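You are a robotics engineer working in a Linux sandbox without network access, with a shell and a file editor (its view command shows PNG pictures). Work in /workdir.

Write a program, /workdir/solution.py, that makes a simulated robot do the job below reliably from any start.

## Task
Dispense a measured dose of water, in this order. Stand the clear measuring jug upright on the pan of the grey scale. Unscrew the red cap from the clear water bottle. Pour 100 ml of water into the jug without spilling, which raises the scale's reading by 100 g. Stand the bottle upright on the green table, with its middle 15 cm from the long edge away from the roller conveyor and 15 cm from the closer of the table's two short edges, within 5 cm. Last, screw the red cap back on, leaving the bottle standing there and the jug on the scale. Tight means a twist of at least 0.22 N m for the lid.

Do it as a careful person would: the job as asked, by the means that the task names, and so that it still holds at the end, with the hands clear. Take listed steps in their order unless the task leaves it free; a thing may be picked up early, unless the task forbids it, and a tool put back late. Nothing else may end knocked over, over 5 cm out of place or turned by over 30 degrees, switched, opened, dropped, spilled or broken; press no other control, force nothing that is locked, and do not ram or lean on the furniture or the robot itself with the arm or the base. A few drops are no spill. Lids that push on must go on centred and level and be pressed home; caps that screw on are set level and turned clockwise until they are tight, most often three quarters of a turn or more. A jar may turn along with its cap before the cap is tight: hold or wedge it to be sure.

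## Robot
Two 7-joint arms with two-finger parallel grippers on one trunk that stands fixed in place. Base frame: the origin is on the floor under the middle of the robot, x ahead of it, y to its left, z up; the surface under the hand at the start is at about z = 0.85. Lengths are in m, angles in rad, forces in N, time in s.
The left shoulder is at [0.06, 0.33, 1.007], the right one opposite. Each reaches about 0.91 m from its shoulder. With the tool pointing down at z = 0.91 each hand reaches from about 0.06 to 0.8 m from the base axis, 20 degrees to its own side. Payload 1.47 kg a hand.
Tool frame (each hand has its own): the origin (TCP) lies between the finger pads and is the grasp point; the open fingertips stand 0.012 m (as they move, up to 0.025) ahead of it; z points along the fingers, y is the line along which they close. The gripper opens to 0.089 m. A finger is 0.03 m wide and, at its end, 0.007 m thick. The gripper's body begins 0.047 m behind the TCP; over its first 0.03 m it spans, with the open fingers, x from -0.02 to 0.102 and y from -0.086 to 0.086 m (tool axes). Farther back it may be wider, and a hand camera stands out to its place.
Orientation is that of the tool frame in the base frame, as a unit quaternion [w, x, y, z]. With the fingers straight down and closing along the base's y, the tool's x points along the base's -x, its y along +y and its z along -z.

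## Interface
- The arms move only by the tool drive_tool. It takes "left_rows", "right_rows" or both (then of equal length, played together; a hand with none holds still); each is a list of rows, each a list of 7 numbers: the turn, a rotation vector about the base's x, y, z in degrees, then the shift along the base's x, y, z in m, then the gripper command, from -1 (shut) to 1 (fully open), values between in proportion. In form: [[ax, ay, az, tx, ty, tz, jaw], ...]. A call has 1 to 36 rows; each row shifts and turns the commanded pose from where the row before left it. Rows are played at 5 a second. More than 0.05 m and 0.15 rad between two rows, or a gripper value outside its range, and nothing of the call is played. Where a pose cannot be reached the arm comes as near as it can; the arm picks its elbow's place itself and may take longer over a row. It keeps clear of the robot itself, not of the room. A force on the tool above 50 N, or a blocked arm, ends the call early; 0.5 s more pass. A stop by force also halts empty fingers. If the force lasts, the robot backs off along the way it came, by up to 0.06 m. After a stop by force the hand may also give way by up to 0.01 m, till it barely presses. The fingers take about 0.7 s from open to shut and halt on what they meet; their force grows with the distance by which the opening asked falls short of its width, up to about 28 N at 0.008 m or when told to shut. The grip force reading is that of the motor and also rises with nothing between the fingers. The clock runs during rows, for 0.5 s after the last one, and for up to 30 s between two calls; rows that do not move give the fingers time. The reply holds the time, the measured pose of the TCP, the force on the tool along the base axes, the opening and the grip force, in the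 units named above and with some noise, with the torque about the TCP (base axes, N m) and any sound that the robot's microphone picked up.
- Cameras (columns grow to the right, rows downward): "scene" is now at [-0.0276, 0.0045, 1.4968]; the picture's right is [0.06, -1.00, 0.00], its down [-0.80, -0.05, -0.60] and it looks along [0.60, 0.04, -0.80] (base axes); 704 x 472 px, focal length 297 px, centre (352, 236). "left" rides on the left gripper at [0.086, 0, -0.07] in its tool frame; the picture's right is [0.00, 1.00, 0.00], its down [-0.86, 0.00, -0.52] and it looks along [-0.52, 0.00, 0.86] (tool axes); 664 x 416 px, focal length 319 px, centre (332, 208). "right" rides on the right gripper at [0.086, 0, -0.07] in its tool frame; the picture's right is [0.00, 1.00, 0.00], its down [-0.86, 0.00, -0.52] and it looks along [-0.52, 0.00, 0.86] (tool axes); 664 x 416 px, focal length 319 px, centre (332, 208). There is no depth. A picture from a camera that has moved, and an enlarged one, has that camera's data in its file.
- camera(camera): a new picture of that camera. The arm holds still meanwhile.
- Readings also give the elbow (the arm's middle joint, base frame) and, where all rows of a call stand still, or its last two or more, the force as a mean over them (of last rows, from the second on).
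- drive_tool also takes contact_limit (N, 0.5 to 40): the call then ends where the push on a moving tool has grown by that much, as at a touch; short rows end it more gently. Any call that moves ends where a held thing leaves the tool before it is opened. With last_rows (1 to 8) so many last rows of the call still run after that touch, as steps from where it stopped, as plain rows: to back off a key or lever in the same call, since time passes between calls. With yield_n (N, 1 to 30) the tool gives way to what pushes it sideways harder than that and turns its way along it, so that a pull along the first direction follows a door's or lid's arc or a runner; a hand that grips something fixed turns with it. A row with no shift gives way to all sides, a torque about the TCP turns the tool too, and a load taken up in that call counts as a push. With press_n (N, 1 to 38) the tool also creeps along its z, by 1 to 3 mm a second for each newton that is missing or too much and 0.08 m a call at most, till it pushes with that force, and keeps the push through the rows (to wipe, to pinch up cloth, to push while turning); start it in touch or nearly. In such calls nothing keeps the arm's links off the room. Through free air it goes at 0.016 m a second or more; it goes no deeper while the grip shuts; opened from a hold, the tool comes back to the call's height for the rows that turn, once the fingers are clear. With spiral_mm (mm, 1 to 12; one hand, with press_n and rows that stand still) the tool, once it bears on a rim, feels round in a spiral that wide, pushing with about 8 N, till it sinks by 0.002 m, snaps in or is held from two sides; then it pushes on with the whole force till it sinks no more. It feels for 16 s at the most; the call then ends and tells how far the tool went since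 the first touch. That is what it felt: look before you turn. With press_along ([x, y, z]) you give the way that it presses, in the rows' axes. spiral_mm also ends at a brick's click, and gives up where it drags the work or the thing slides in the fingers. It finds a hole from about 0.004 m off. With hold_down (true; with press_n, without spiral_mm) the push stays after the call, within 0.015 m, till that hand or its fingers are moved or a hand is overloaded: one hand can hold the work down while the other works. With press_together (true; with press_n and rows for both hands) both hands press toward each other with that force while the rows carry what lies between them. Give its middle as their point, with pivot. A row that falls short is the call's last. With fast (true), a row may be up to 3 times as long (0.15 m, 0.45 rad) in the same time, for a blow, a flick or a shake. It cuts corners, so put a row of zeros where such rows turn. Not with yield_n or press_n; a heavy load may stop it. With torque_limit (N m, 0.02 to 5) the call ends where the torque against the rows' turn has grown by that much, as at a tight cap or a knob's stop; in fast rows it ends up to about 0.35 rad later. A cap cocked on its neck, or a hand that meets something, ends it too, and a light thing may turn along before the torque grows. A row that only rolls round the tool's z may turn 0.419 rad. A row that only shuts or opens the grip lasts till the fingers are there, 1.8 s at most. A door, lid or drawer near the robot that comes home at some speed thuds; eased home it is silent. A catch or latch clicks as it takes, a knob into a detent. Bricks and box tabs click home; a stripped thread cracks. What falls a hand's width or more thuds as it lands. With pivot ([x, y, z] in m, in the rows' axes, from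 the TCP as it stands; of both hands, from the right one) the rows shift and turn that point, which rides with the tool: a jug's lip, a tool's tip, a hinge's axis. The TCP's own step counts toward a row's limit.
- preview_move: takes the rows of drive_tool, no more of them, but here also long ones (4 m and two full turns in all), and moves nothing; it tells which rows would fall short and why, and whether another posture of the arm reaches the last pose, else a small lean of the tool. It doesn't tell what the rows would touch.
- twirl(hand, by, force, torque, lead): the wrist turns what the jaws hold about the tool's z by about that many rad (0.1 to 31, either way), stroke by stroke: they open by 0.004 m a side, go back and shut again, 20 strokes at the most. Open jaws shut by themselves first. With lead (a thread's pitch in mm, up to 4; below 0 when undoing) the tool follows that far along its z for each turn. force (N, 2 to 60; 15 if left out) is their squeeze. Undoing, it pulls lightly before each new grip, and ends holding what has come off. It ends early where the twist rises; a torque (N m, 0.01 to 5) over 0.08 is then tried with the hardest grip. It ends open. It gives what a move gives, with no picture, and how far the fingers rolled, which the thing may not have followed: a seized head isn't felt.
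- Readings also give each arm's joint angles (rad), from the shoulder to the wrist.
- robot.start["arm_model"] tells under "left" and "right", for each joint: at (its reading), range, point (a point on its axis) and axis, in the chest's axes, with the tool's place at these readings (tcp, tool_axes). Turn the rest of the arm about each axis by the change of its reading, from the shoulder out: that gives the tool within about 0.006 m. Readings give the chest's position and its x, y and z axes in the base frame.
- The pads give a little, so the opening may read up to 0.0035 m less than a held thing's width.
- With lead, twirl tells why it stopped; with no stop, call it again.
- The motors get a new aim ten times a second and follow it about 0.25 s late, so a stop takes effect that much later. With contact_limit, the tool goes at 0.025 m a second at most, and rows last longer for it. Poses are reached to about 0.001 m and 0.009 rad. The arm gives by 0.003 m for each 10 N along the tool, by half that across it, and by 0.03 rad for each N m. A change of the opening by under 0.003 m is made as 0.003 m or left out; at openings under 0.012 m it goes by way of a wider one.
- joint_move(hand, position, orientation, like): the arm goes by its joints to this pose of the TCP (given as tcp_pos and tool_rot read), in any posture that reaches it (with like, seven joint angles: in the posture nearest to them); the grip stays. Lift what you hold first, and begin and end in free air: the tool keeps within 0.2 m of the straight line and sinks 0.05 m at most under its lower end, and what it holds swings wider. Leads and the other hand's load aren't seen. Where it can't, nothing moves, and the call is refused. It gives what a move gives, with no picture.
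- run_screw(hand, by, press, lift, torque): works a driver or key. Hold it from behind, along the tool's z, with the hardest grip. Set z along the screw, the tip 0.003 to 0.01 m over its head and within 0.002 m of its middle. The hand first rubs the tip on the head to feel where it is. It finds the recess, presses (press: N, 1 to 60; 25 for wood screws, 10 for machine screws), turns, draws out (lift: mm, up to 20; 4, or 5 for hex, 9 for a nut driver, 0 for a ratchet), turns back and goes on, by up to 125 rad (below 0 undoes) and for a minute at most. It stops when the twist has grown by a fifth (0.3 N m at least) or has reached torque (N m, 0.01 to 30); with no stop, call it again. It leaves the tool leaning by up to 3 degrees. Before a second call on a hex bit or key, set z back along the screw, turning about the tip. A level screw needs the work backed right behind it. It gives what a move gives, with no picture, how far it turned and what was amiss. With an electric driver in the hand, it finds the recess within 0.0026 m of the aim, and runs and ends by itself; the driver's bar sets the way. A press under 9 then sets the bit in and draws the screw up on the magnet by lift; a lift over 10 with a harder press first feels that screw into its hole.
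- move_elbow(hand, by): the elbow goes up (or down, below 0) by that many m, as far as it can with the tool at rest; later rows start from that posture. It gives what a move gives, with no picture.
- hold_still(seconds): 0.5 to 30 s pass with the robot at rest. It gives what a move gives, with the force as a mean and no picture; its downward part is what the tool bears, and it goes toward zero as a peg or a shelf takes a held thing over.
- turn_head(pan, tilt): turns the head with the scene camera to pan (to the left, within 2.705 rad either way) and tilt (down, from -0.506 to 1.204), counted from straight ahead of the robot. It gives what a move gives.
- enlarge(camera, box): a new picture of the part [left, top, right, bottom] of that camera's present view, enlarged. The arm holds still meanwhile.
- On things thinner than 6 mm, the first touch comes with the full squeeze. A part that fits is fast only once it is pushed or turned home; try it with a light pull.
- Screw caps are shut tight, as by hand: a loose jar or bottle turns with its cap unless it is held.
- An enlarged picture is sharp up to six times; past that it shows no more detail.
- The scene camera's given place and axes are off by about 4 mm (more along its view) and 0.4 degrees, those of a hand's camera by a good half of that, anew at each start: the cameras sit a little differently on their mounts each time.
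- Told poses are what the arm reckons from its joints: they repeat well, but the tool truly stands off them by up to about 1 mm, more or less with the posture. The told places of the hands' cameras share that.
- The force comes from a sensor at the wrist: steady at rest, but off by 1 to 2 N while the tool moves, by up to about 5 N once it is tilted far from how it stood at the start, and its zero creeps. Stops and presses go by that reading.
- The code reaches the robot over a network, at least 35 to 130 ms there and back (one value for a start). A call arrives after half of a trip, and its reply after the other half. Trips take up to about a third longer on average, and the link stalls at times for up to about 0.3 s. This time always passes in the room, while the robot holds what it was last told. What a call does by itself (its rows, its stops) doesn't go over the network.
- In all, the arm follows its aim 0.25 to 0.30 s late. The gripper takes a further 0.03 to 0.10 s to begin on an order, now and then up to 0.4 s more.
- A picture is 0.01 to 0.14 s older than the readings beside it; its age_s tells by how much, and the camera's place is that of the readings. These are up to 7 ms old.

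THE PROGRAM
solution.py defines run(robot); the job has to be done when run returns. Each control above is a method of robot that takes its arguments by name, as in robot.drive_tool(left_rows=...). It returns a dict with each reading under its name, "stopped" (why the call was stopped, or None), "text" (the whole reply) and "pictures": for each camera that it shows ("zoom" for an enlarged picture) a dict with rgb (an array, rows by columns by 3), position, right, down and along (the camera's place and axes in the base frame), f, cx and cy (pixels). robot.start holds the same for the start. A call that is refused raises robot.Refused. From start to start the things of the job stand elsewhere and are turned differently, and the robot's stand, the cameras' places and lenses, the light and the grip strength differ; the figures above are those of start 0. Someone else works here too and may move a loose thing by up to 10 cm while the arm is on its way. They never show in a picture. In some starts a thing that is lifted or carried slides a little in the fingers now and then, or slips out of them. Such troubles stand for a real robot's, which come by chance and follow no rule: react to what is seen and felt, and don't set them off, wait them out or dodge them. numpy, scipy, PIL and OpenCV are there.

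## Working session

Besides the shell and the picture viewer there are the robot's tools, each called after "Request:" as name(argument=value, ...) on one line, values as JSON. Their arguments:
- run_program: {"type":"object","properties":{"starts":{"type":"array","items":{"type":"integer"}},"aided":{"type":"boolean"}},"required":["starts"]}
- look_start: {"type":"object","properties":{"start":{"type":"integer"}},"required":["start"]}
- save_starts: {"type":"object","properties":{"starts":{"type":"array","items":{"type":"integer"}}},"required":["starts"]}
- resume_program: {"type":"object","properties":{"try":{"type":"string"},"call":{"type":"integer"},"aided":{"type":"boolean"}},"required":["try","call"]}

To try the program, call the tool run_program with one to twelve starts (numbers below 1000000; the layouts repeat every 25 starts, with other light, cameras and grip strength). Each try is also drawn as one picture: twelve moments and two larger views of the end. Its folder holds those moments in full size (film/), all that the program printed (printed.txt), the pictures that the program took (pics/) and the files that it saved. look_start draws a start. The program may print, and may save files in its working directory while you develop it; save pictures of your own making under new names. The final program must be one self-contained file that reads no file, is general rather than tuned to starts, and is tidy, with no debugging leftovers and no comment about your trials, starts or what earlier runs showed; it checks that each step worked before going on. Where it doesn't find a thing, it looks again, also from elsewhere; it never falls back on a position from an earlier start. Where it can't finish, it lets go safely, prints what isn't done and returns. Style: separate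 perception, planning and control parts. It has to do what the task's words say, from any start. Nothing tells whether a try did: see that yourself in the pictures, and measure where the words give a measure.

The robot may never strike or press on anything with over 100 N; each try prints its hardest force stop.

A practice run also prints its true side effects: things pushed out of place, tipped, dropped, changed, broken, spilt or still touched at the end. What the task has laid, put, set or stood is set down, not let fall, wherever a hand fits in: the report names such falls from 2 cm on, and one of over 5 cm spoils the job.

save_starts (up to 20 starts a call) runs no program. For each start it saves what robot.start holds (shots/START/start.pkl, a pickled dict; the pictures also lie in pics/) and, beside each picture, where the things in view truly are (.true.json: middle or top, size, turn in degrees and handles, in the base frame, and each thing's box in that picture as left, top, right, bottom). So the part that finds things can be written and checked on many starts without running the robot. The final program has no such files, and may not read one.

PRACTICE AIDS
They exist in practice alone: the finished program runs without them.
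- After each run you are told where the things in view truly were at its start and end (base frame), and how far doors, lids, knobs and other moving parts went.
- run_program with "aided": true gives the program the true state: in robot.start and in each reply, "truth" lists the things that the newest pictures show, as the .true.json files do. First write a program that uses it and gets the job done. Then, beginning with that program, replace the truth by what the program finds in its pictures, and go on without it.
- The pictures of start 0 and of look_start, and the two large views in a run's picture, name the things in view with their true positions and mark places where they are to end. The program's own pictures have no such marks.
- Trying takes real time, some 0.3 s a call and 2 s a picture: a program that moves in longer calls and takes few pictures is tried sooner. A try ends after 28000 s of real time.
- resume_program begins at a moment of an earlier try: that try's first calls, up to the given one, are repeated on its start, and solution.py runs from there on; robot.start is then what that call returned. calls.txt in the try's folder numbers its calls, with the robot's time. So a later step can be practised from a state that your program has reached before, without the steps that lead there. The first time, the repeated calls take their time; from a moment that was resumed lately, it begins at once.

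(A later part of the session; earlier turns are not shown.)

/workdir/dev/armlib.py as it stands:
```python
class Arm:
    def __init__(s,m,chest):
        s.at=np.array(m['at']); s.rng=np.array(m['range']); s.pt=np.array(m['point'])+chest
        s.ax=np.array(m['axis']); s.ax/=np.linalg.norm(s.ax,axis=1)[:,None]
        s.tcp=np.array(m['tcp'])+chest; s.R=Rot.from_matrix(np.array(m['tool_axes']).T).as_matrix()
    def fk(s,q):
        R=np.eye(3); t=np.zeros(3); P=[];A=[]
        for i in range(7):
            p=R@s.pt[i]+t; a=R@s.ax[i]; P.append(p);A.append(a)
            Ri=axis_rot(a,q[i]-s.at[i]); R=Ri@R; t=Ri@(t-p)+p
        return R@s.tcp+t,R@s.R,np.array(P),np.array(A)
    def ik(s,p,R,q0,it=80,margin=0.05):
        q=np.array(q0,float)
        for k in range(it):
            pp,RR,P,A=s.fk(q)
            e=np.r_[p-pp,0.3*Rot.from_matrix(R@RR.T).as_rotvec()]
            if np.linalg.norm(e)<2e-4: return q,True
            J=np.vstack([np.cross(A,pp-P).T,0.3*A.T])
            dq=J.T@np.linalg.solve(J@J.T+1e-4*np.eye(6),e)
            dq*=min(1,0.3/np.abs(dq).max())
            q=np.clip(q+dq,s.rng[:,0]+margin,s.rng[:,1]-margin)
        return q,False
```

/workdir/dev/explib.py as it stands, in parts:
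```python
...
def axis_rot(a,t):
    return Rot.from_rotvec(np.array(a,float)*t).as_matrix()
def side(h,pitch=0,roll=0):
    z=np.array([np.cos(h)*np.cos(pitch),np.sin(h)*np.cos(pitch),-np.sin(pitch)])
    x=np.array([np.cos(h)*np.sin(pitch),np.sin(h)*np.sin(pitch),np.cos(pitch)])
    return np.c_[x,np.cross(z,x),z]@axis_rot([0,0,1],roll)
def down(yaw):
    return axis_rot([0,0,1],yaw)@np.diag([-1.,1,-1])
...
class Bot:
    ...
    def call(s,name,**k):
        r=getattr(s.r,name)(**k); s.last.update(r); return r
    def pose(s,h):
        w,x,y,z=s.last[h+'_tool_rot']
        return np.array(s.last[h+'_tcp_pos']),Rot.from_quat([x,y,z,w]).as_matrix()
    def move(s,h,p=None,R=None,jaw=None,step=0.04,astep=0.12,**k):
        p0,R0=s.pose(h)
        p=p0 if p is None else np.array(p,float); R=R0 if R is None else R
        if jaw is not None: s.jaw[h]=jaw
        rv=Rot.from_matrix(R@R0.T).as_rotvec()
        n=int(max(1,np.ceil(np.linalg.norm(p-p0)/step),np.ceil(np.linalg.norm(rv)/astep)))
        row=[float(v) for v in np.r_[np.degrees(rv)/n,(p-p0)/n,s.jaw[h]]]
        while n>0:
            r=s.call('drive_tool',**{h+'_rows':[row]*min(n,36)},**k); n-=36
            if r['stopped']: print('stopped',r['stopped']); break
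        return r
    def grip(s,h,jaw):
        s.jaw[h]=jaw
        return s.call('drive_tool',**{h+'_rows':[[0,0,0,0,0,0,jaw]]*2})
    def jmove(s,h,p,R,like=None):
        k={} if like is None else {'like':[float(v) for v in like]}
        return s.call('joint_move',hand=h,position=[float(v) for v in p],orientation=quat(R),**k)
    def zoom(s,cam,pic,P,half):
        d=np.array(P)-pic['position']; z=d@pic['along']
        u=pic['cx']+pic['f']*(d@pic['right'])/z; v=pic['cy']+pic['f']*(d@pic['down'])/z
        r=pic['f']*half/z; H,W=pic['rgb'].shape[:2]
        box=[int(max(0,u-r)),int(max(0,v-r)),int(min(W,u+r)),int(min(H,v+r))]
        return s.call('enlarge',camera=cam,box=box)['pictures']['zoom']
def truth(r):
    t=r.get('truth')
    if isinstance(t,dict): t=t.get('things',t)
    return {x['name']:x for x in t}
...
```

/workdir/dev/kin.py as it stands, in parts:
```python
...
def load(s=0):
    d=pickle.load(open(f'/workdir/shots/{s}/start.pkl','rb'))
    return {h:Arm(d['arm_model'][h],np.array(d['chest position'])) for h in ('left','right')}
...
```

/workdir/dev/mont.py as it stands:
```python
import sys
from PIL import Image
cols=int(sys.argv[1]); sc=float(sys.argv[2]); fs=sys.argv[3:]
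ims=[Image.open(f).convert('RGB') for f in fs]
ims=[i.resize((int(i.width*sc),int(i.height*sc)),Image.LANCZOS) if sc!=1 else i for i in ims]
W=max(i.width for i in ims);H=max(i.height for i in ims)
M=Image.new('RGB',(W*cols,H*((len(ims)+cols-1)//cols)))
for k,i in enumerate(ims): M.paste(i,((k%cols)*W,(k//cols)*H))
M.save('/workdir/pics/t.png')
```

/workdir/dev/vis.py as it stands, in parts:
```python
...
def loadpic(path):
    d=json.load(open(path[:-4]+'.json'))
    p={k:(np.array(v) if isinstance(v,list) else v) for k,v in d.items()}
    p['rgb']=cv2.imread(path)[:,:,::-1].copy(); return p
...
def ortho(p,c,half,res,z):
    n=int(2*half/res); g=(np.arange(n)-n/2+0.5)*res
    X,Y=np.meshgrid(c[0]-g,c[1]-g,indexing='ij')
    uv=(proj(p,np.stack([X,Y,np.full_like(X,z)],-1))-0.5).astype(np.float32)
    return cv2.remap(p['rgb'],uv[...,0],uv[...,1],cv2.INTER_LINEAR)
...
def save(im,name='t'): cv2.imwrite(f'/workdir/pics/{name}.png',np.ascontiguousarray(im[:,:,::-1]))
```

View /workdir/pics/t.png

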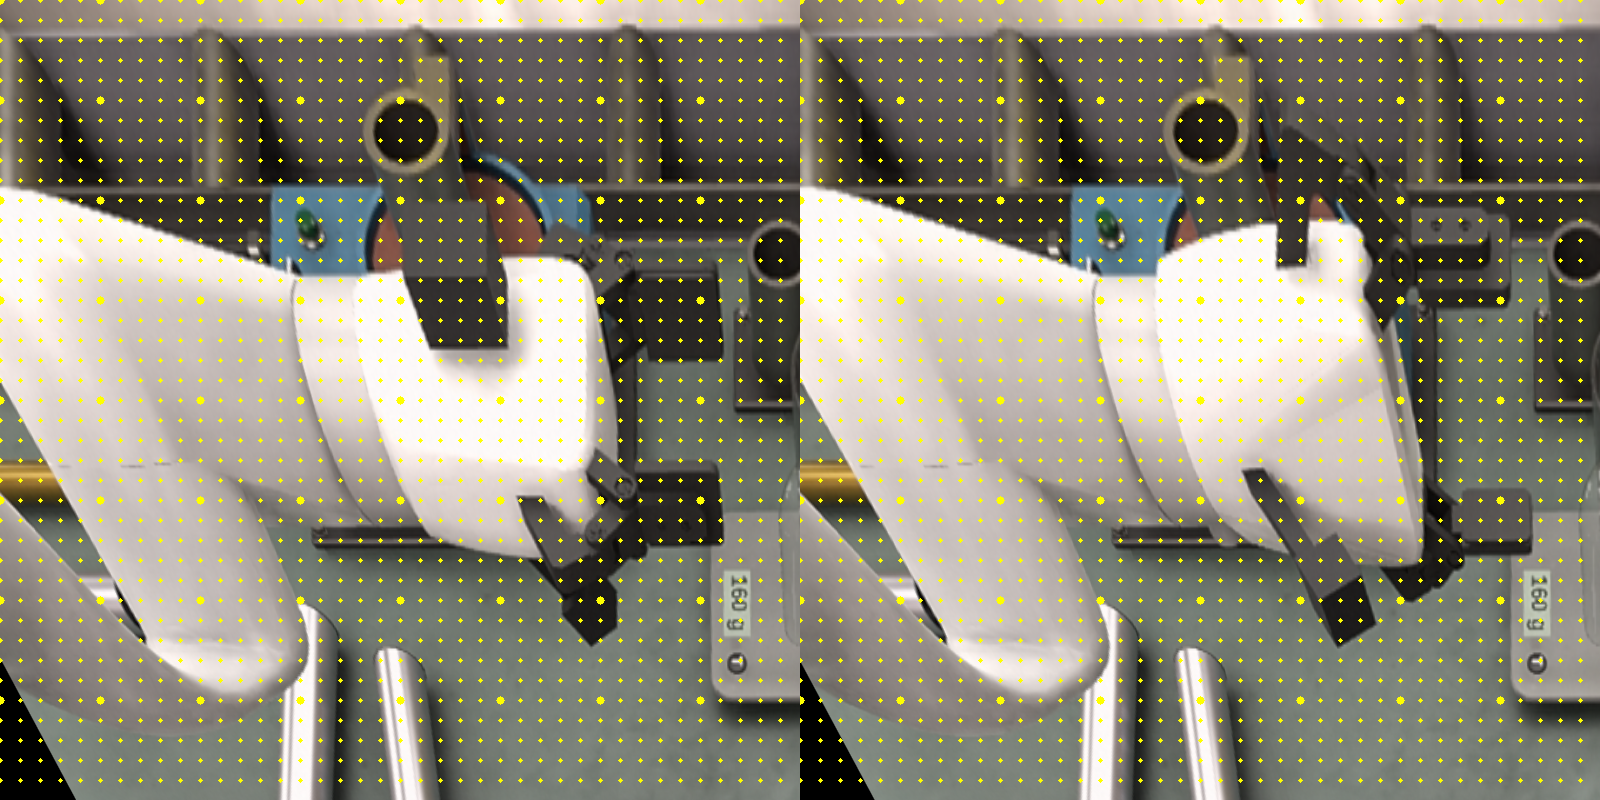

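```bash
cd /workdir && cat >> dev/explib.py <<'EOF'
def show(b,h): 
    l=b.last; print(h,l['time_s'],l[h+'_tcp_pos'],l[h+'_joint angles'],'F',l[h+'_ft_force'],'T',l[h+'_ft_torque'],'w',l[h+'_grip_width'],l[h+'_grip_force'],l['stopped'])
def best_q(arm,p,R,seed):
    q,ok=arm.ik(np.array(p),R,seed); print('ik',ok,q,'J6',arm.fk(q)[2][5]); return q
def extra(r):
    print({k:v for k,v in r.items() if not k.startswith(('left_','right_','chest','head','truth','pictures','text','time'))})
    print('   TEXT:',[l for l in r['text'].split('\n') if not l.startswith(('left_','right_','chest','head','time'))])
def tr(b,*names):
    T=truth(b.last)
    for n in names:
        t=[v for k,v in T.items() if n in k]
        print('   truth',n,[{k:x[k] for k in x if k in('centre','yaw','tilt','foot_top_z')or k not in('name','size','box','handles')} for x in t])
def arms():
    d=pickle.load(open('/workdir/shots/0/start.pkl','rb'))
    return {h:Arm(d['arm_model'][h],np.array(d['chest position'])) for h in ('left','right')}
EOF
cat > dev/e3.py <<'EOF'
def run(robot):
    b=Bot(robot); A=arms(); print(robot.start.keys())
    bot=np.array([0.457,-0.281]); 
    R=side(np.radians(-30),np.radians(6),np.pi); p=np.r_[bot,0.965]
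    pre=p-R[:,2]*0.10
    q=best_q(A['left'],pre+[0,0,0.15],R,[1.2,0.6,0,1.9,-2,1,-0.6])
    b.move('left',[0.4,0.1,1.2])
    r=b.jmove('left',pre+[0,0,0.15],R,q); show(b,'left')
    b.move('left',pre,R); show(b,'left')
    b.call('camera',camera='left')
    b.move('left',p,R,step=0.01,contact_limit=4); show(b,'left')
    b.call('camera',camera='left')
    b.grip('left',-1); show(b,'left')
    b.call('camera',camera='left');sc=b.call('camera',camera='scene')['pictures']['scene']; b.zoom('scene',sc,p+[0,0,0.05],0.2); tr(b,'bottle','lid')
    R2=down(np.radians(180)); c=np.r_[bot,1.096]
    q=best_q(A['right'],c+[0,0,0.08],R2,[0,0,0,1.5,0,1.5,0])
    b.jmove('right',c+[0,0,0.10],R2,q); show(b,'right')
    b.move('right',c+[0,0,0.05],R2,jaw=0.3); show(b,'right')
    b.call('camera',camera='right')
    b.move('right',c+[0,0,0.008],R2,step=0.01,contact_limit=4); show(b,'right')
    b.call('camera',camera='right');sc=b.call('camera',camera='scene')['pictures']['scene']; b.zoom('scene',sc,c,0.06)
    b.grip('right',-1); show(b,'right'); show(b,'left')
    b.call('camera',camera='right');sc=b.call('camera',camera='scene')['pictures']['scene']; b.zoom('scene',sc,c,0.06)
    r=b.call('twirl',hand='right',by=-12.0,force=40,lead=-3.0); extra(r); show(b,'right'); show(b,'left')
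    b.call('camera',camera='right');sc=b.call('camera',camera='scene')['pictures']['scene']; b.zoom('scene',sc,c,0.06); tr(b,'bottle','lid')
EOF
cat dev/explib.py dev/armlib.py dev/e3.py > solution.py
```

```text
(no output)
```

Request:
resume_program(try="006_start2", call=28, aided=true)

```text
start 2: the program ran to its end; ended at 91 s after 25 calls; force stops 0; side effects: white spirit is still touched; white spirit/cap is still touched; picture: runs/007_start2/film.png
truly, at the start (base frame, m): measuring jug middle [0.405, 0.158, 0.922], turned 120.0 degrees; kitchen scale pan top [0.65, -0.048, 0.868], turned 180.0 degrees; deionised water bottle middle [0.457, -0.281, 0.971], turned 160.0 degrees; deburring table top [0.45, 0.08, 0.85], turned 180.0 degrees; lid middle [0.457, -0.281, 1.085], turned 160.0 degrees; kitchen scale tare button middle [0.595, 0.056, 0.869], slid to -0.0 (shut 0.0, open 0.002); kitchen scale middle [0.65, -0.03, 0.859], turned 180.0 degrees; silver tube sample middle [0.491, 0.348, 0.87], turned -83.0 degrees
truly, at the end (base frame, m): measuring jug middle [0.648, -0.046, 0.94], turned 142.0 degrees; kitchen scale pan top [0.65, -0.048, 0.868], turned 180.0 degrees; deionised water bottle middle [0.457, -0.281, 0.971], turned 160.0 degrees; lid middle [0.457, -0.281, 1.093], turned 152.0 degrees; kitchen scale middle [0.65, -0.03, 0.859], turned 180.0 degrees; kitchen scale tare button middle [0.595, 0.056, 0.869], slid to -0.0 (shut 0.0, open 0.002)
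truly, parts that move: kitchen scale tare button slides from 0 (shut) to 2 (open) mm: -0 at the start, -0 to -0 on the way, -0 at the end; abrasive disc turns from 0 (shut) to 360 (open) degrees: 0 at the start, 0 to 0 on the way, 0 at the end; deburrer switch turns from 0 (shut) to 60 (open) degrees: 0 at the start, 0 to 0 on the way, 0 at the end
[ 1.2253  0.0712  0.0154  2.0101 -1.9698  0.7887 -0.9423] J6 [ 0.1931 -0.0577  1.1956]
left 42.1 [0.3705, -0.2314, 1.1256] [1.107, 0.073, 0.141, 2.012, -1.977, 0.803, -0.939] F [-1.3, -0.2, 1.3] T [0.13, 0.11, 0.08] w 0.0889 0.0 None
left 43.5 [0.3712, -0.2315, 0.9761] [1.216, 0.314, 0.061, 2.107, -2.19, 0.993, -0.583] F [-1.4, -0.2, 1.3] T [0.13, 0.1, 0.07] w 0.0889 0.0 None
left 48.1 [0.4576, -0.2814, 0.964] [1.114, 0.55, 0.023, 1.768, -2.267, 0.84, -0.613] F [-1.4, -0.2, 1.0] T [0.12, 0.09, 0.07] w 0.0889 0.0 None
left 49.9 [0.4573, -0.2814, 0.9638] [1.114, 0.55, 0.024, 1.77, -2.269, 0.84, -0.611] F [-1.1, -0.4, 1.0] T [0.07, 0.06, 0.06] w 0.0738 27.6 None
   truth bottle [{'centre': [0.457, -0.281, 0.971], 'yaw': 160.0, 'tilt': 0, 'foot_top_z': [0.85, 1.093]}]
   truth lid [{'centre': [0.457, -0.281, 1.085], 'yaw': 160.0, 'tilt': 0, 'foot_top_z': [1.074, 1.096]}]
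ik True [ 0.0576 -0.2002  0.0548  1.6494  0.0109  1.6921  0.1124] J6 [ 0.3814 -0.2895  1.4229]
right 55.0 [0.457, -0.281, 1.1962] [0.11, -0.175, 0.012, 1.564, -0.002, 1.751, 0.127] F [-0.4, 0.2, 0.1] T [-0.05, -0.05, -0.01] w 0.0889 0.0 None
right 55.9 [0.4563, -0.2811, 1.1464] [0.108, -0.229, 0.009, 1.765, 0.009, 1.609, 0.117] F [-0.3, 0.2, 0.4] T [-0.04, -0.04, -0.01] w 0.0581 0.1 None
right 58.3 [0.4572, -0.281, 1.1036] [0.108, -0.258, 0.014, 1.918, 0.0, 1.482, 0.12] F [0.1, 0.1, 0.3] T [-0.03, -0.01, 0.01] w 0.0581 0.1 None
right 59.9 [0.4571, -0.2813, 1.1033] [0.108, -0.258, 0.014, 1.918, 0.0, 1.48, 0.12] F [-0.1, -0.1, -0.1] T [-0.02, -0.02, 0.01] w 0.0343 27.6 None
left 59.9 [0.4574, -0.2814, 0.9638] [1.114, 0.55, 0.024, 1.768, -2.269, 0.84, -0.611] F [-0.8, -0.4, 1.2] T [0.11, 0.09, 0.1] w 0.0738 28.2 None
{'stopped': 'it has come off its thread and is still held', 'fingers rolled': -6.126, 'strokes': 4}
   TEXT: ['fingers rolled: -6.126', 'strokes: 4', 'stopped: it has come off its thread and is still held']
right 90.4 [0.4565, -0.2811, 1.1119] [0.429, -0.269, -0.26, 1.894, -0.063, 1.504, -2.796] F [-0.4, 0.1, -0.1] T [-0.02, -0.05, 0.0] w 0.0343 27.9 it has come off its thread and is still held
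left 90.4 [0.457, -0.2814, 0.9639] [1.114, 0.55, 0.024, 1.77, -2.267, 0.84, -0.613] F [-1.3, -0.3, 1.0] T [0.13, 0.08, 0.06] w 0.0738 28.1 it has come off its thread and is still held
   truth bottle [{'centre': [0.457, -0.281, 0.971], 'yaw': 160.0, 'tilt': 0, 'foot_top_z': [0.85, 1.093]}]
   truth lid [{'centre': [0.457, -0.281, 1.093], 'yaw': 152.0, 'tilt': 1, 'foot_top_z': [1.082, 1.105]}]
```

```bash
cd /workdir/runs/007_start2; ls pics/*.png | tr '\n' ' '; python3 /workdir/dev/mont.py 3 0.9 $(ls pics/*.png | grep -v scene | tail -n 11); tail -3 calls.txt
```

```text
pics/034_zoom.png pics/039_left.png pics/042_left.png pics/044_left.png pics/045_scene.png pics/046_zoom.png pics/050_right.png pics/052_right.png pics/053_scene.png pics/054_zoom.png pics/056_right.png pics/057_scene.png pics/058_zoom.png pics/061_right.png pics/062_scene.png pics/063_zoom.png 51 90.4 s camera
52 90.5 s camera
53 90.6 s enlarge
```

View /workdir/pics/t.png

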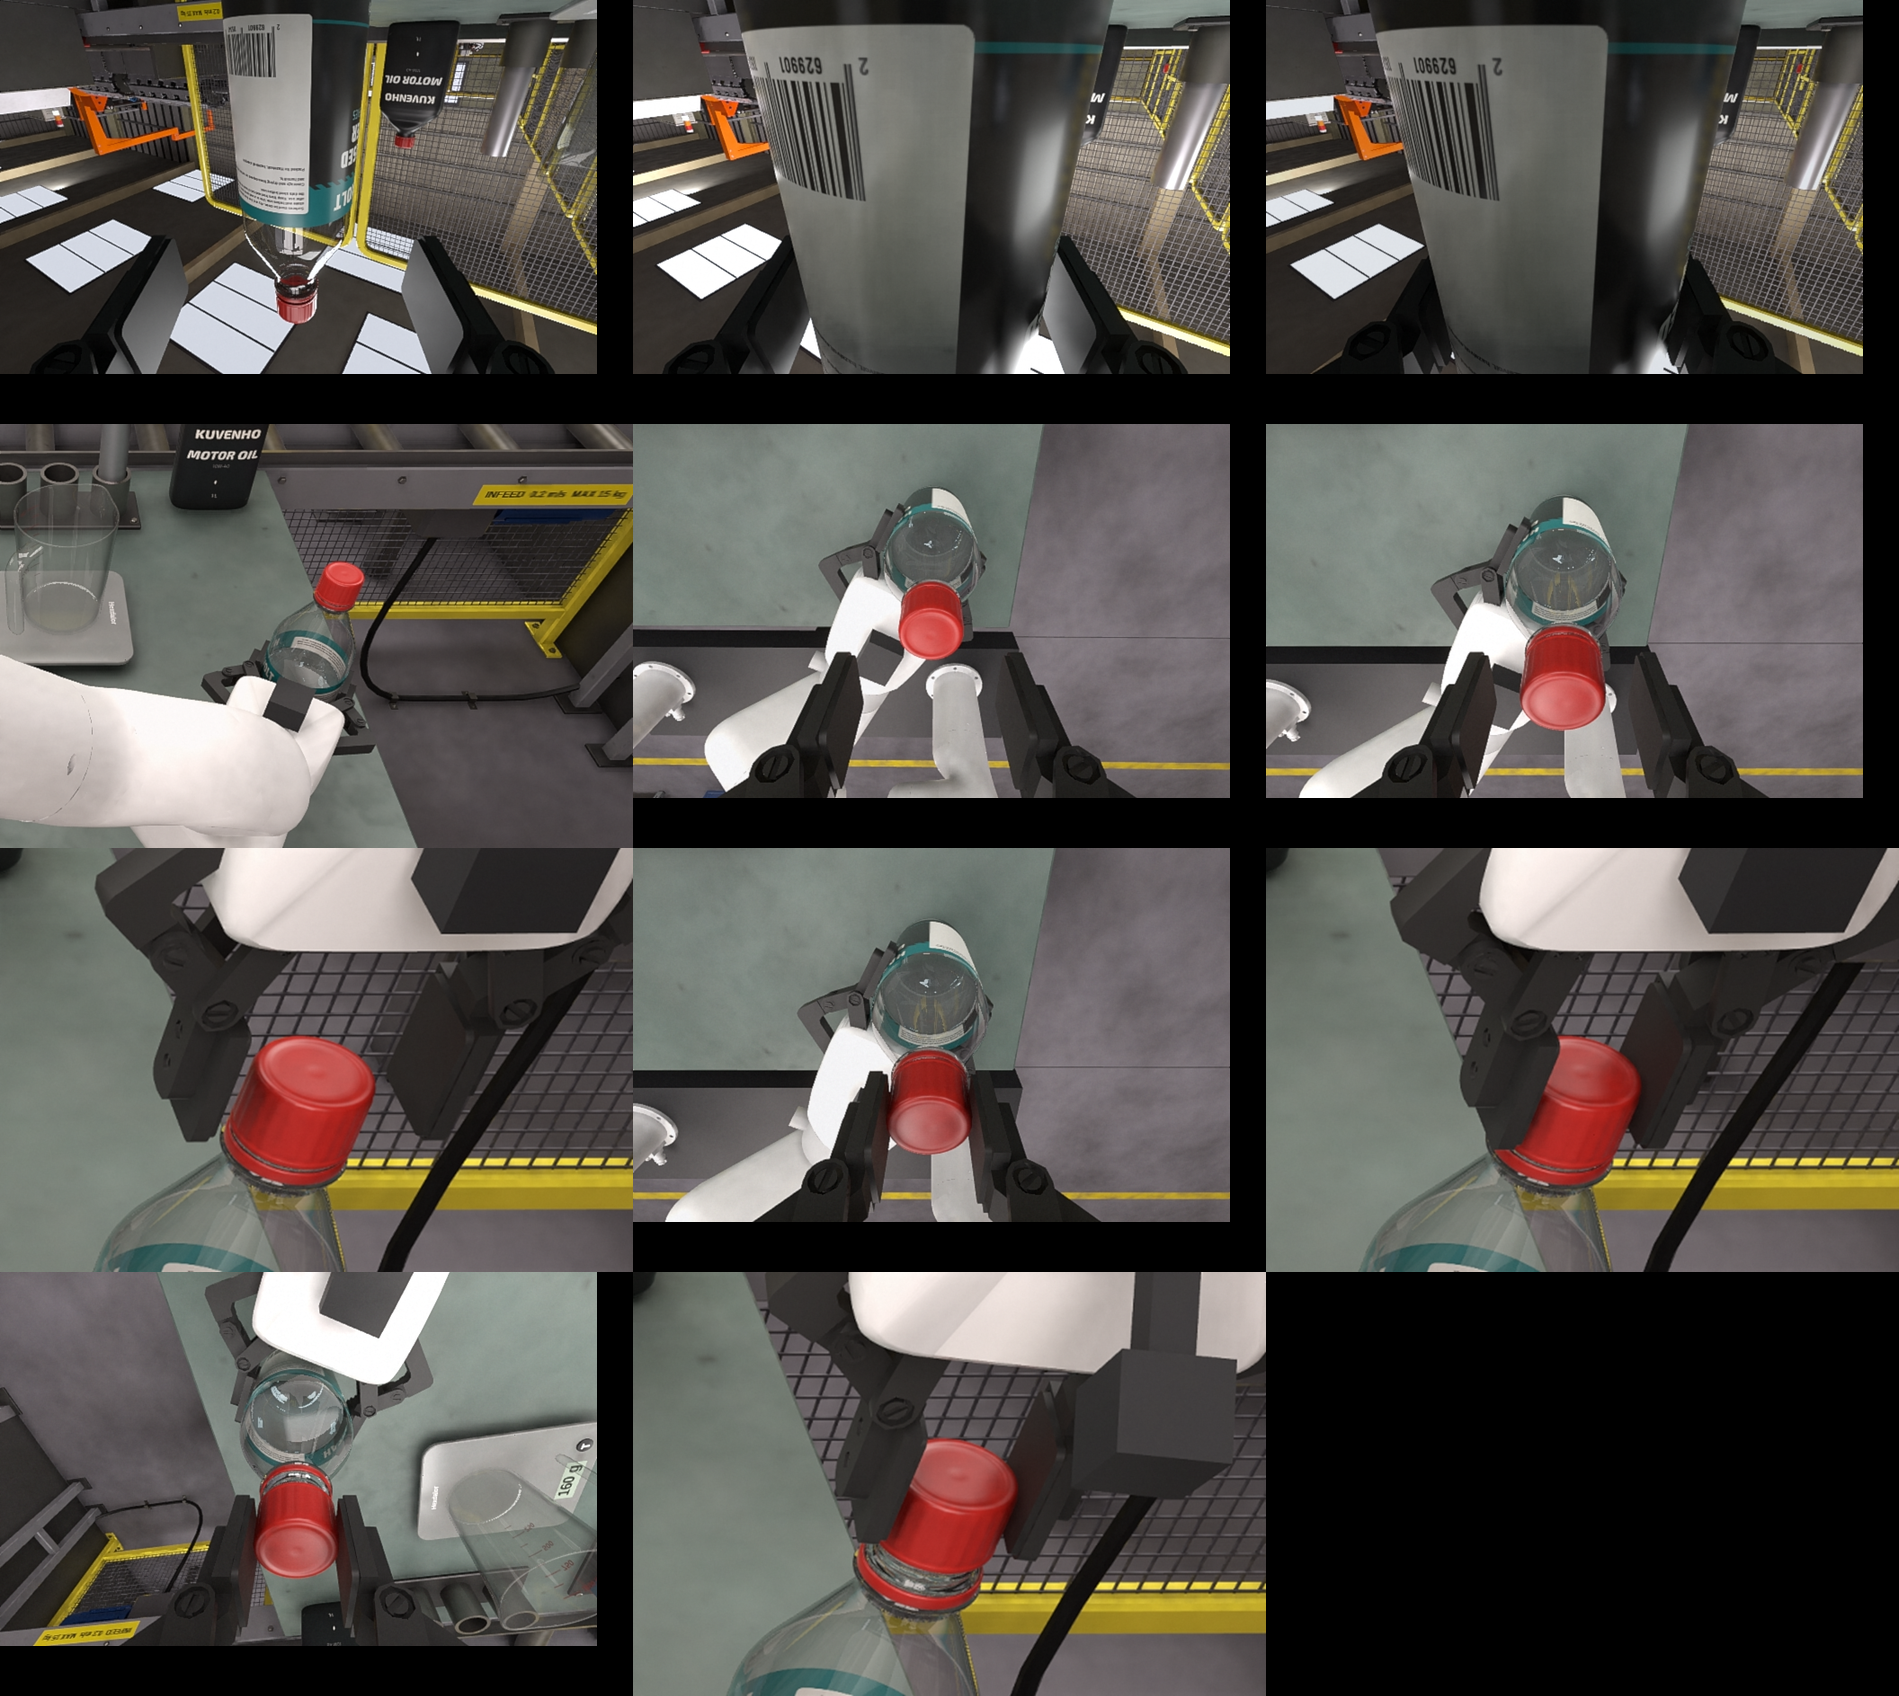

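```bash
cd /workdir && cat > dev/e4.py <<'EOF'
PROF=np.array([[0,0.0135],[0.021,0.0135],[0.022,0.018],[0.031,0.018],[0.078,0.038],[0.243,0.038]])
def lip_height(th,back,margin=0.012):
    s=np.linspace(0,0.243,200); r=np.interp(s,*PROF.T)-0.0135
    hb=s*np.sin(th)-r*np.cos(th); v=-s*np.cos(th)-r*np.sin(th)
    m=hb<back+margin
    return -(v[m].min() if m.any() else 0)+margin
def run(robot):
    b=Bot(robot); A=arms(); b.jaw={'left':-1,'right':-1}
    pr,Rr=b.pose('right'); b.move('right',pr+[0,0,0.04],step=0.005); show(b,'right')
    b.call('camera',camera='right'); tr(b,'lid')
    b.move('right',[0.33,-0.45,1.2]); show(b,'right')
    p0,R0=b.pose('left'); base=np.array([0.457,-0.281,0.85]); off=p0-base
    b.call('hold_still',seconds=2); show(b,'left')
    b.move('left',p0+[0,0,0.04],step=0.008); b.call('hold_still',seconds=2); show(b,'left')
    jug=np.array([0.648,-0.046])-0.0155*np.array([np.cos(2.48),np.sin(2.48)]); pan=np.array([0.65,-0.048,0.868])
    h=np.radians(-20); d=np.array([np.cos(h+np.pi/2),np.sin(h+np.pi/2),0]); Z=axis_rot([0,0,1],np.radians(10)); k=np.cross([0,0,1],d)
    def pose(deg):
        th=np.radians(deg); Q=axis_rot(k,th)
        back=np.interp(deg,[0,50],[-0.08,0.035])
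        z=1.013+max(np.interp(deg,[0,50],[0.125,0.0]),lip_height(th,back))
        lip=np.r_[jug,z]+d*(back-0.0585)
        return lip+Q@(Z@off-np.array([0,0,0.243])-0.0135*d),Q@Z@R0
    b.move('left',*pose(0),step=0.015); show(b,'left')
    for deg in (10,20,30,40,50): b.move('left',*pose(deg),step=0.015,astep=0.05); show(b,'left')
    sc=b.call('camera',camera='scene')['pictures']['scene']
    for deg in list(range(54,66,4))+list(np.arange(66,82.1,1.0)):
        b.move('left',*pose(deg),step=0.005,astep=0.01); r=b.call('hold_still',seconds=2); print(deg,end=' '); show(b,'left')
        if 'sound' in r['text'].lower() or 'hear' in r['text'].lower(): extra(r)
        b.zoom('scene',sc,pan+[0,0.104,0],0.05)
        if deg in (62,70,74,78,82): b.zoom('scene',sc,np.r_[jug,1.0]-0.05*d,0.17); tr(b,'bottle','jug')
    for deg in (70,60,50): b.move('left',*pose(deg),step=0.015,astep=0.05); show(b,'left')
    b.zoom('scene',sc,pan+[0,0.104,0],0.05)
EOF
cat dev/explib.py dev/armlib.py dev/e4.py > solution.py
```

```text
(no output)
```

Request:
resume_program(try="007_start2", call=53, aided=true)

```text
start 2: the program ran to its end; ended at 195 s after 82 calls; force stops 0; side effects: white spirit tipped; white spirit is still touched; white spirit/cap is still touched; picture: runs/008_start2/film.png
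truly, at the start (base frame, m): measuring jug middle [0.405, 0.158, 0.922], turned 120.0 degrees; kitchen scale pan top [0.65, -0.048, 0.868], turned 180.0 degrees; deionised water bottle middle [0.457, -0.281, 0.971], turned 160.0 degrees; deburring table top [0.45, 0.08, 0.85], turned 180.0 degrees; lid middle [0.457, -0.281, 1.085], turned 160.0 degrees; kitchen scale tare button middle [0.595, 0.056, 0.869], slid to -0.0 (shut 0.0, open 0.002); kitchen scale middle [0.65, -0.03, 0.859], turned 180.0 degrees; silver tube sample middle [0.491, 0.348, 0.87], turned -83.0 degrees
truly, at the end (base frame, m): measuring jug middle [0.648, -0.046, 0.94], turned 142.0 degrees; kitchen scale pan top [0.65, -0.048, 0.868], turned 180.0 degrees; deionised water bottle middle [0.617, -0.174, 1.029], turned 167.0 degrees; deburring table top [0.45, 0.08, 0.85], turned 180.0 degrees; lid middle [0.33, -0.45, 1.181], turned 152.0 degrees; kitchen scale middle [0.65, -0.03, 0.859], turned 180.0 degrees; kitchen scale tare button middle [0.595, 0.056, 0.869], slid to -0.0 (shut 0.0, open 0.002); silver tube sample middle [0.89, -0.135, 0.958], turned 180.0 degrees; lid middle [0.92, -0.29, 1.065], turned -90.0 degrees; motor oil bottle middle [0.92, -0.29, 0.961], turned -90.0 degrees
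truly, parts that move: kitchen scale tare button slides from 0 (shut) to 2 (open) mm: -0 at the start, -0 to -0 on the way, -0 at the end
162.0, 'tilt': 74, 'foot_top_z': [0.957, 1.108]}, {'centre': [0.92, -0.29, 0.961], 'yaw': -90.0, 'tilt': 0, 'foot_top_z': [0.85, 1.073]}]
   truth jug [{'centre': [0.648, -0.046, 0.94], 'yaw': 142.0, 'tilt': 0, 'foot_top_z': [0.868, 1.013]}]
75.0 left 162.9 [0.6087, -0.1984, 1.0305] [0.529, 0.553, 0.382, 1.674, -2.555, 0.771, 0.66] F [-1.3, 0.0, -3.9] T [0.28, 0.05, 0.04] w 0.0738 28.1 None
76.0 left 166.7 [0.6079, -0.1981, 1.0324] [0.525, 0.548, 0.387, 1.674, -2.546, 0.761, 0.67] F [-1.3, -0.1, -3.9] T [0.27, 0.06, 0.05] w 0.0738 27.7 None
77.0 left 170.3 [0.6084, -0.1984, 1.0326] [0.524, 0.55, 0.391, 1.676, -2.557, 0.773, 0.693] F [-1.0, 0.0, -3.8] T [0.28, 0.08, 0.02] w 0.0738 27.9 None
78.0 left 174.2 [0.6087, -0.1985, 1.0344] [0.518, 0.548, 0.396, 1.672, -2.552, 0.764, 0.71] F [-1.0, 0.0, -4.0] T [0.26, 0.05, 0.02] w 0.0738 28.2 None
   truth bottle [{'centre': [0.611, -0.192, 1.036], 'yaw': 162.0, 'tilt': 78, 'foot_top_z': [0.968, 1.104]}, {'centre': [0.92, -0.29, 0.961], 'yaw': -90.0, 'tilt': 0, 'foot_top_z': [0.85, 1.073]}]
   truth jug [{'centre': [0.648, -0.046, 0.94], 'yaw': 142.0, 'tilt': 0, 'foot_top_z': [0.868, 1.013]}]
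79.0 left 178.6 [0.6086, -0.1997, 1.037] [0.517, 0.548, 0.4, 1.665, -2.546, 0.759, 0.716] F [-1.2, -0.3, -3.7] T [0.27, 0.08, 0.08] w 0.0738 28.0 None
80.0 left 183.0 [0.6078, -0.1984, 1.0356] [0.515, 0.546, 0.401, 1.677, -2.559, 0.775, 0.742] F [-1.1, -0.1, -3.8] T [0.26, 0.07, 0.06] w 0.0738 27.9 None
81.0 left 186.7 [0.6081, -0.1998, 1.0375] [0.513, 0.548, 0.407, 1.672, -2.557, 0.775, 0.754] F [-1.0, -0.2, -3.7] T [0.26, 0.11, 0.06] w 0.0738 27.3 None
82.0 left 190.3 [0.6081, -0.1998, 1.0393] [0.51, 0.546, 0.41, 1.67, -2.553, 0.77, 0.764] F [-1.3, -0.1, -4.0] T [0.24, 0.06, 0.05] w 0.0738 28.0 None
   truth bottle [{'centre': [0.61, -0.193, 1.04], 'yaw': 161.0, 'tilt': 82, 'foot_top_z': [0.98, 1.101]}, {'centre': [0.92, -0.29, 0.961], 'yaw': -90.0, 'tilt': 0, 'foot_top_z': [0.85, 1.073]}]
   truth jug [{'centre': [0.648, -0.046, 0.94], 'yaw': 142.0, 'tilt': 0, 'foot_top_z': [0.868, 1.013]}]
left 192.0 [0.6089, -0.1955, 1.0266] [0.539, 0.546, 0.365, 1.679, -2.546, 0.759, 0.581] F [-1.2, 0.0, -3.8] T [0.29, 0.07, 0.03] w 0.0738 27.9 None
left 193.6 [0.612, -0.1888, 1.0209] [0.559, 0.539, 0.326, 1.682, -2.525, 0.73, 0.414] F [-0.8, 0.1, -3.7] T [0.31, 0.08, 0.01] w 0.0738 28.3 None
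left 195.0 [0.6147, -0.179, 1.0245] [0.578, 0.513, 0.286, 1.695, -2.499, 0.71, 0.241] F [-1.1, -0.1, -3.9] T [0.28, 0.06, 0.04] w 0.0738 27.4 None
```

```bash
cd /workdir/runs/008_start2; grep -v truth printed.txt | head -26 | cut -c1-190; cat > /workdir/dev/t4.py <<'EOF'
from vis import *
import glob,sys
fs=sorted(glob.glob('/workdir/runs/008_start2/pics/*zoom.png'))
T=[];big=[]
for f in fs:
    p=loadpic(f)
    if p['f']>3000: T.append(np.rot90(ortho(p,[0.645,0.057],0.04,0.0004,0.868))[50:150])
    else: big.append(p['rgb'])
T=T[1:] if len(T)>21 else T
while len(T)%7: T.append(T[0]*0)
A=np.vstack([np.hstack(T[i:i+7]) for i in range(0,len(T),7)])
B=np.hstack([big[-5],big[-1]])[:,:1400]
save(np.vstack([A,B]))
EOF
cd /workdir/dev; python3 t4.py
```

```text
right 91.6 [0.4565, -0.2819, 1.1518] [0.414, -0.234, -0.246, 1.747, -0.052, 1.623, -2.812] F [-0.7, -0.1, -0.4] T [0.01, -0.11, -0.01] w 0.0343 27.7 None
right 93.5 [0.3306, -0.4495, 1.1994] [0.489, -0.628, -0.508, 1.81, -0.3, 1.887, -3.012] F [0.2, 0.2, -0.1] T [-0.03, 0.02, 0.0] w 0.0343 28.3 None
left 96.0 [0.4571, -0.2812, 0.9641] [0.944, 0.557, 0.225, 1.78, -2.304, 0.895, -0.668] F [-1.6, -0.7, 1.2] T [0.12, 0.08, 0.12] w 0.0738 27.9 None
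left 100.4 [0.4572, -0.2816, 1.0039] [0.934, 0.489, 0.23, 1.77, -2.248, 0.84, -0.74] F [-1.2, 0.0, -3.9] T [0.12, 0.09, 0.05] w 0.0738 27.6 None
left 103.4 [0.6084, -0.1983, 1.0086] [0.764, 0.565, 0.129, 1.623, -2.279, 0.724, -0.73] F [-1.5, -0.1, -4.0] T [0.09, 0.08, 0.04] w 0.0738 27.6 None
left 104.8 [0.6086, -0.1979, 0.9885] [0.74, 0.592, 0.157, 1.637, -2.342, 0.742, -0.513] F [-1.1, 0.3, -4.1] T [0.12, 0.07, -0.02] w 0.0738 28.2 None
left 106.1 [0.6092, -0.1963, 0.9721] [0.709, 0.616, 0.187, 1.653, -2.416, 0.768, -0.279] F [-1.5, 0.0, -3.9] T [0.18, 0.07, 0.03] w 0.0738 28.0 None
left 107.5 [0.6122, -0.1916, 0.964] [0.672, 0.627, 0.218, 1.67, -2.478, 0.789, -0.068] F [-0.3, 2.2, 4.0] T [0.32, 0.03, 0.04] w 0.0738 28.2 None
left 109.0 [0.6112, -0.1876, 0.9797] [0.63, 0.59, 0.253, 1.688, -2.498, 0.761, 0.094] F [-1.6, -0.4, -3.6] T [0.25, 0.04, 0.11] w 0.0738 28.2 None
left 110.4 [0.6157, -0.1792, 1.023] [0.576, 0.517, 0.286, 1.695, -2.515, 0.71, 0.25] F [-1.1, 0.3, -4.4] T [0.26, 0.0, -0.01] w 0.0738 28.0 None
54 left 115.2 [0.6135, -0.1831, 1.0238] [0.569, 0.522, 0.302, 1.686, -2.506, 0.705, 0.302] F [-1.4, -0.2, -4.0] T [0.28, 0.03, 0.07] w 0.0738 27.8 None
58 left 120.0 [0.6133, -0.1872, 1.0208] [0.564, 0.538, 0.318, 1.684, -2.532, 0.735, 0.387] F [-1.2, 0.2, -4.0] T [0.28, 0.02, 0.02] w 0.0738 28.0 None
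62 left 124.7 [0.6112, -0.1901, 1.0211] [0.555, 0.541, 0.333, 1.682, -2.531, 0.738, 0.447] F [-1.3, -0.1, -3.8] T [0.3, 0.06, 0.06] w 0.0738 27.8 None
66.0 left 129.6 [0.6096, -0.1933, 1.0236] [0.546, 0.545, 0.349, 1.681, -2.543, 0.747, 0.517] F [-1.1, -0.1, -3.8] T [0.3, 0.06, 0.03] w 0.0738 28.1 None
67.0 left 133.2 [0.611, -0.1945, 1.0239] [0.545, 0.55, 0.354, 1.674, -2.545, 0.747, 0.534] F [-1.4, 0.0, -3.8] T [0.3, 0.05, 0.05] w 0.0738 27.9 None
68.0 left 136.8 [0.6093, -0.1948, 1.0246] [0.546, 0.55, 0.358, 1.677, -2.532, 0.759, 0.545] F [-1.2, 0.1, -3.8] T [0.3, 0.06, 0.02] w 0.0738 27.9 None
69.0 left 140.5 [0.6099, -0.1947, 1.0257] [0.541, 0.548, 0.36, 1.677, -2.548, 0.752, 0.562] F [-1.2, -0.3, -3.9] T [0.29, 0.05, 0.07] w 0.0738 28.3 None
70.0 left 144.4 [0.6096, -0.1962, 1.026] [0.539, 0.55, 0.365, 1.674, -2.548, 0.752, 0.576] F [-0.9, 0.0, -3.8] T [0.3, 0.06, 0.01] w 0.0738 28.1 None
71.0 left 148.3 [0.6083, -0.1967, 1.0271] [0.536, 0.548, 0.37, 1.679, -2.553, 0.759, 0.604] F [-1.3, 0.0, -3.7] T [0.3, 0.07, 0.05] w 0.0738 28.0 None
72.0 left 151.9 [0.6092, -0.197, 1.0286] [0.536, 0.55, 0.374, 1.67, -2.534, 0.756, 0.604] F [-1.3, 0.0, -4.0] T [0.27, 0.04, 0.04] w 0.0738 28.1 None
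73.0 left 155.5 [0.6084, -0.1969, 1.0287] [0.534, 0.55, 0.375, 1.677, -2.545, 0.768, 0.623] F [-1.1, -0.1, -3.9] T [0.28, 0.05, 0.04] w 0.0738 27.7 None
74.0 left 159.2 [0.6094, -0.1978, 1.0303] [0.527, 0.55, 0.38, 1.67, -2.555, 0.754, 0.648] F [-1.1, -0.2, -3.9] T [0.28, 0.06, 0.05] w 0.0738 27.7 None
75.0 left 162.9 [0.6087, -0.1984, 1.0305] [0.529, 0.553, 0.382, 1.674, -2.555, 0.771, 0.66] F [-1.3, 0.0, -3.9] T [0.28, 0.05, 0.04] w 0.0738 28.1 None
76.0 left 166.7 [0.6079, -0.1981, 1.0324] [0.525, 0.548, 0.387, 1.674, -2.546, 0.761, 0.67] F [-1.3, -0.1, -3.9] T [0.27, 0.06, 0.05] w 0.0738 27.7 None
77.0 left 170.3 [0.6084, -0.1984, 1.0326] [0.524, 0.55, 0.391, 1.676, -2.557, 0.773, 0.693] F [-1.0, 0.0, -3.8] T [0.28, 0.08, 0.02] w 0.0738 27.9 None
78.0 left 174.2 [0.6087, -0.1985, 1.0344] [0.518, 0.548, 0.396, 1.672, -2.552, 0.764, 0.71] F [-1.0, 0.0, -4.0] T [0.26, 0.05, 0.02] w 0.0738 28.2 None
```

View /workdir/pics/t.png

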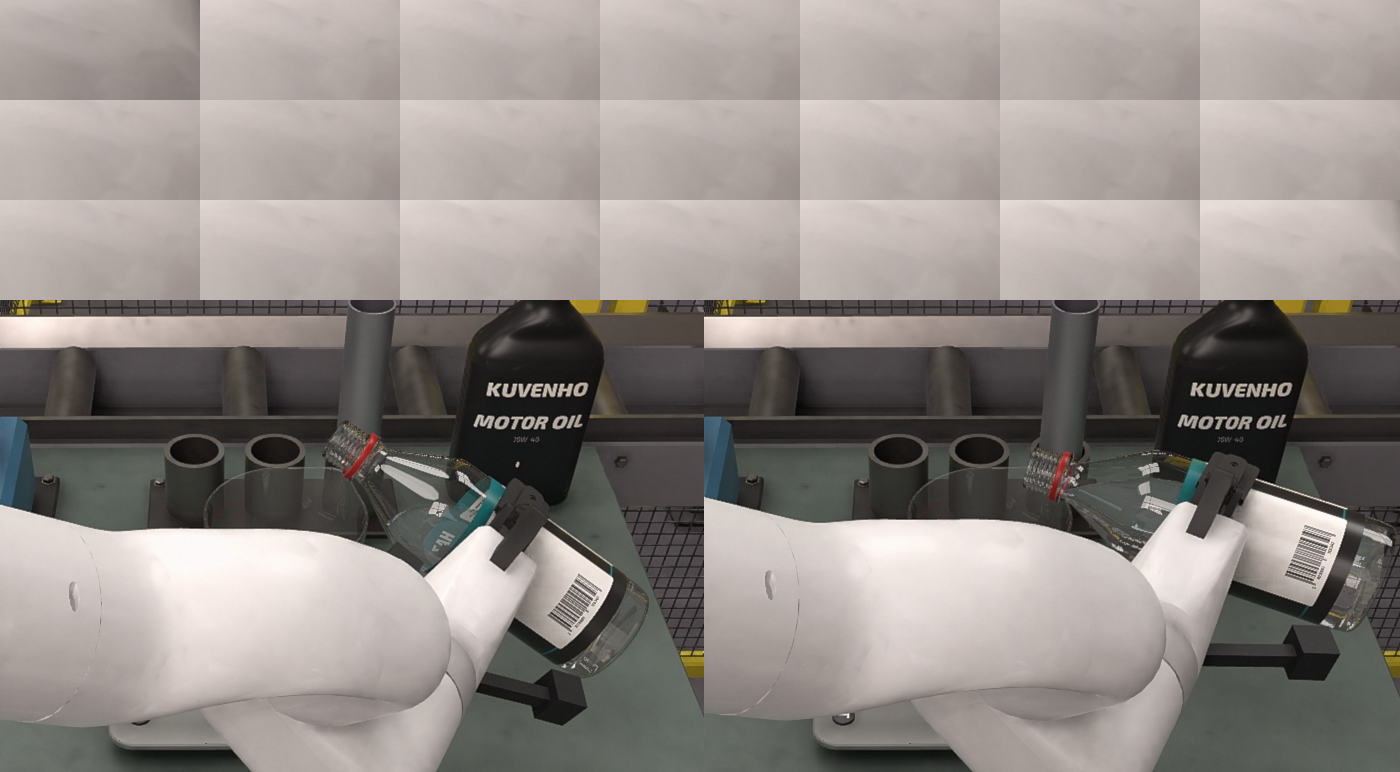

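```bash
cd /workdir && python3 - <<'EOF'
s=open('dev/explib.py').read()
s=s.replace("s.n=0\n","s.n=0; s.cmd={}\n")
s=s.replace("        r=getattr(s.r,name)(**k); s.last.update(r); return r","        r=getattr(s.r,name)(**k); s.last.update(r)\n        if name in('twirl','joint_move') or r.get('stopped'): s.cmd={}\n        return r")
s=s.replace("        p0,R0=s.pose(h)\n","        p0,R0=s.cmd.get(h) or s.pose(h)\n")
s=s.replace("        while n>0:\n","        s.cmd[h]=(p,R)\n        while n>0:\n")
open('dev/explib.py','w').write(s)
s=open('dev/e4.py').read()
s=s[:s.index("    b.move('left',*pose(0)")]
s=s.replace("[0.125,0.0]),lip_height(th,back))","[0.125,0.0]),lip_height(th,back),0.243*np.cos(th)+0.052*np.sin(th)-0.13)")
s+='''    b.move('left',*pose(0),step=0.015); show(b,'left')
    D=pan+[-0.005,0.105,0]
    Rv=side(np.radians(40),np.radians(55)); cam=pan+[-0.12,0,0.5]; pv=cam-Rv@[0.086,0,-0.07]
    q=best_q(A['right'],pv,Rv,[0.5,0,0,1.5,0,1,0])
    b.move('right',[0.33,-0.4,1.3]); b.jmove('right',pv,Rv,q); show(b,'right')
    for deg in (10,20,30,40,50,60,70): b.move('left',*pose(deg),step=0.015,astep=0.05); show(b,'left')
    rc=b.call('camera',camera='right')['pictures']['right']; sc=b.call('camera',camera='scene')['pictures']['scene']
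    for deg in list(np.arange(72,88.1,1.0)):
        b.move('left',*pose(deg),step=0.005,astep=0.02); 
        for i in range(2):
            r=b.call('hold_still',seconds=1.0); b.zoom('right',rc,D,0.05)
            print(deg,b.last['time_s'],np.degrees(np.arccos(-b.pose('left')[1][2,0]/np.cos(np.radians(6)))).round(2),r['left_ft_force'])
        if 'sound' in r['text'].lower() or 'hear' in r['text'].lower(): extra(r)
        if deg in (84,88): b.zoom('right',rc,np.r_[jug,1.0]-0.05*d,0.13)
    for deg in (80,70): 
        b.move('left',*pose(deg),step=0.015,astep=0.05); show(b,'left')
        b.zoom('right',rc,D,0.05)
    b.call('hold_still',seconds=2.0); b.zoom('right',rc,D,0.05)
'''
open('dev/e4.py','w').write(s)
EOF
cat dev/explib.py dev/armlib.py dev/e4.py > solution.py
```

```text
(no output)
```

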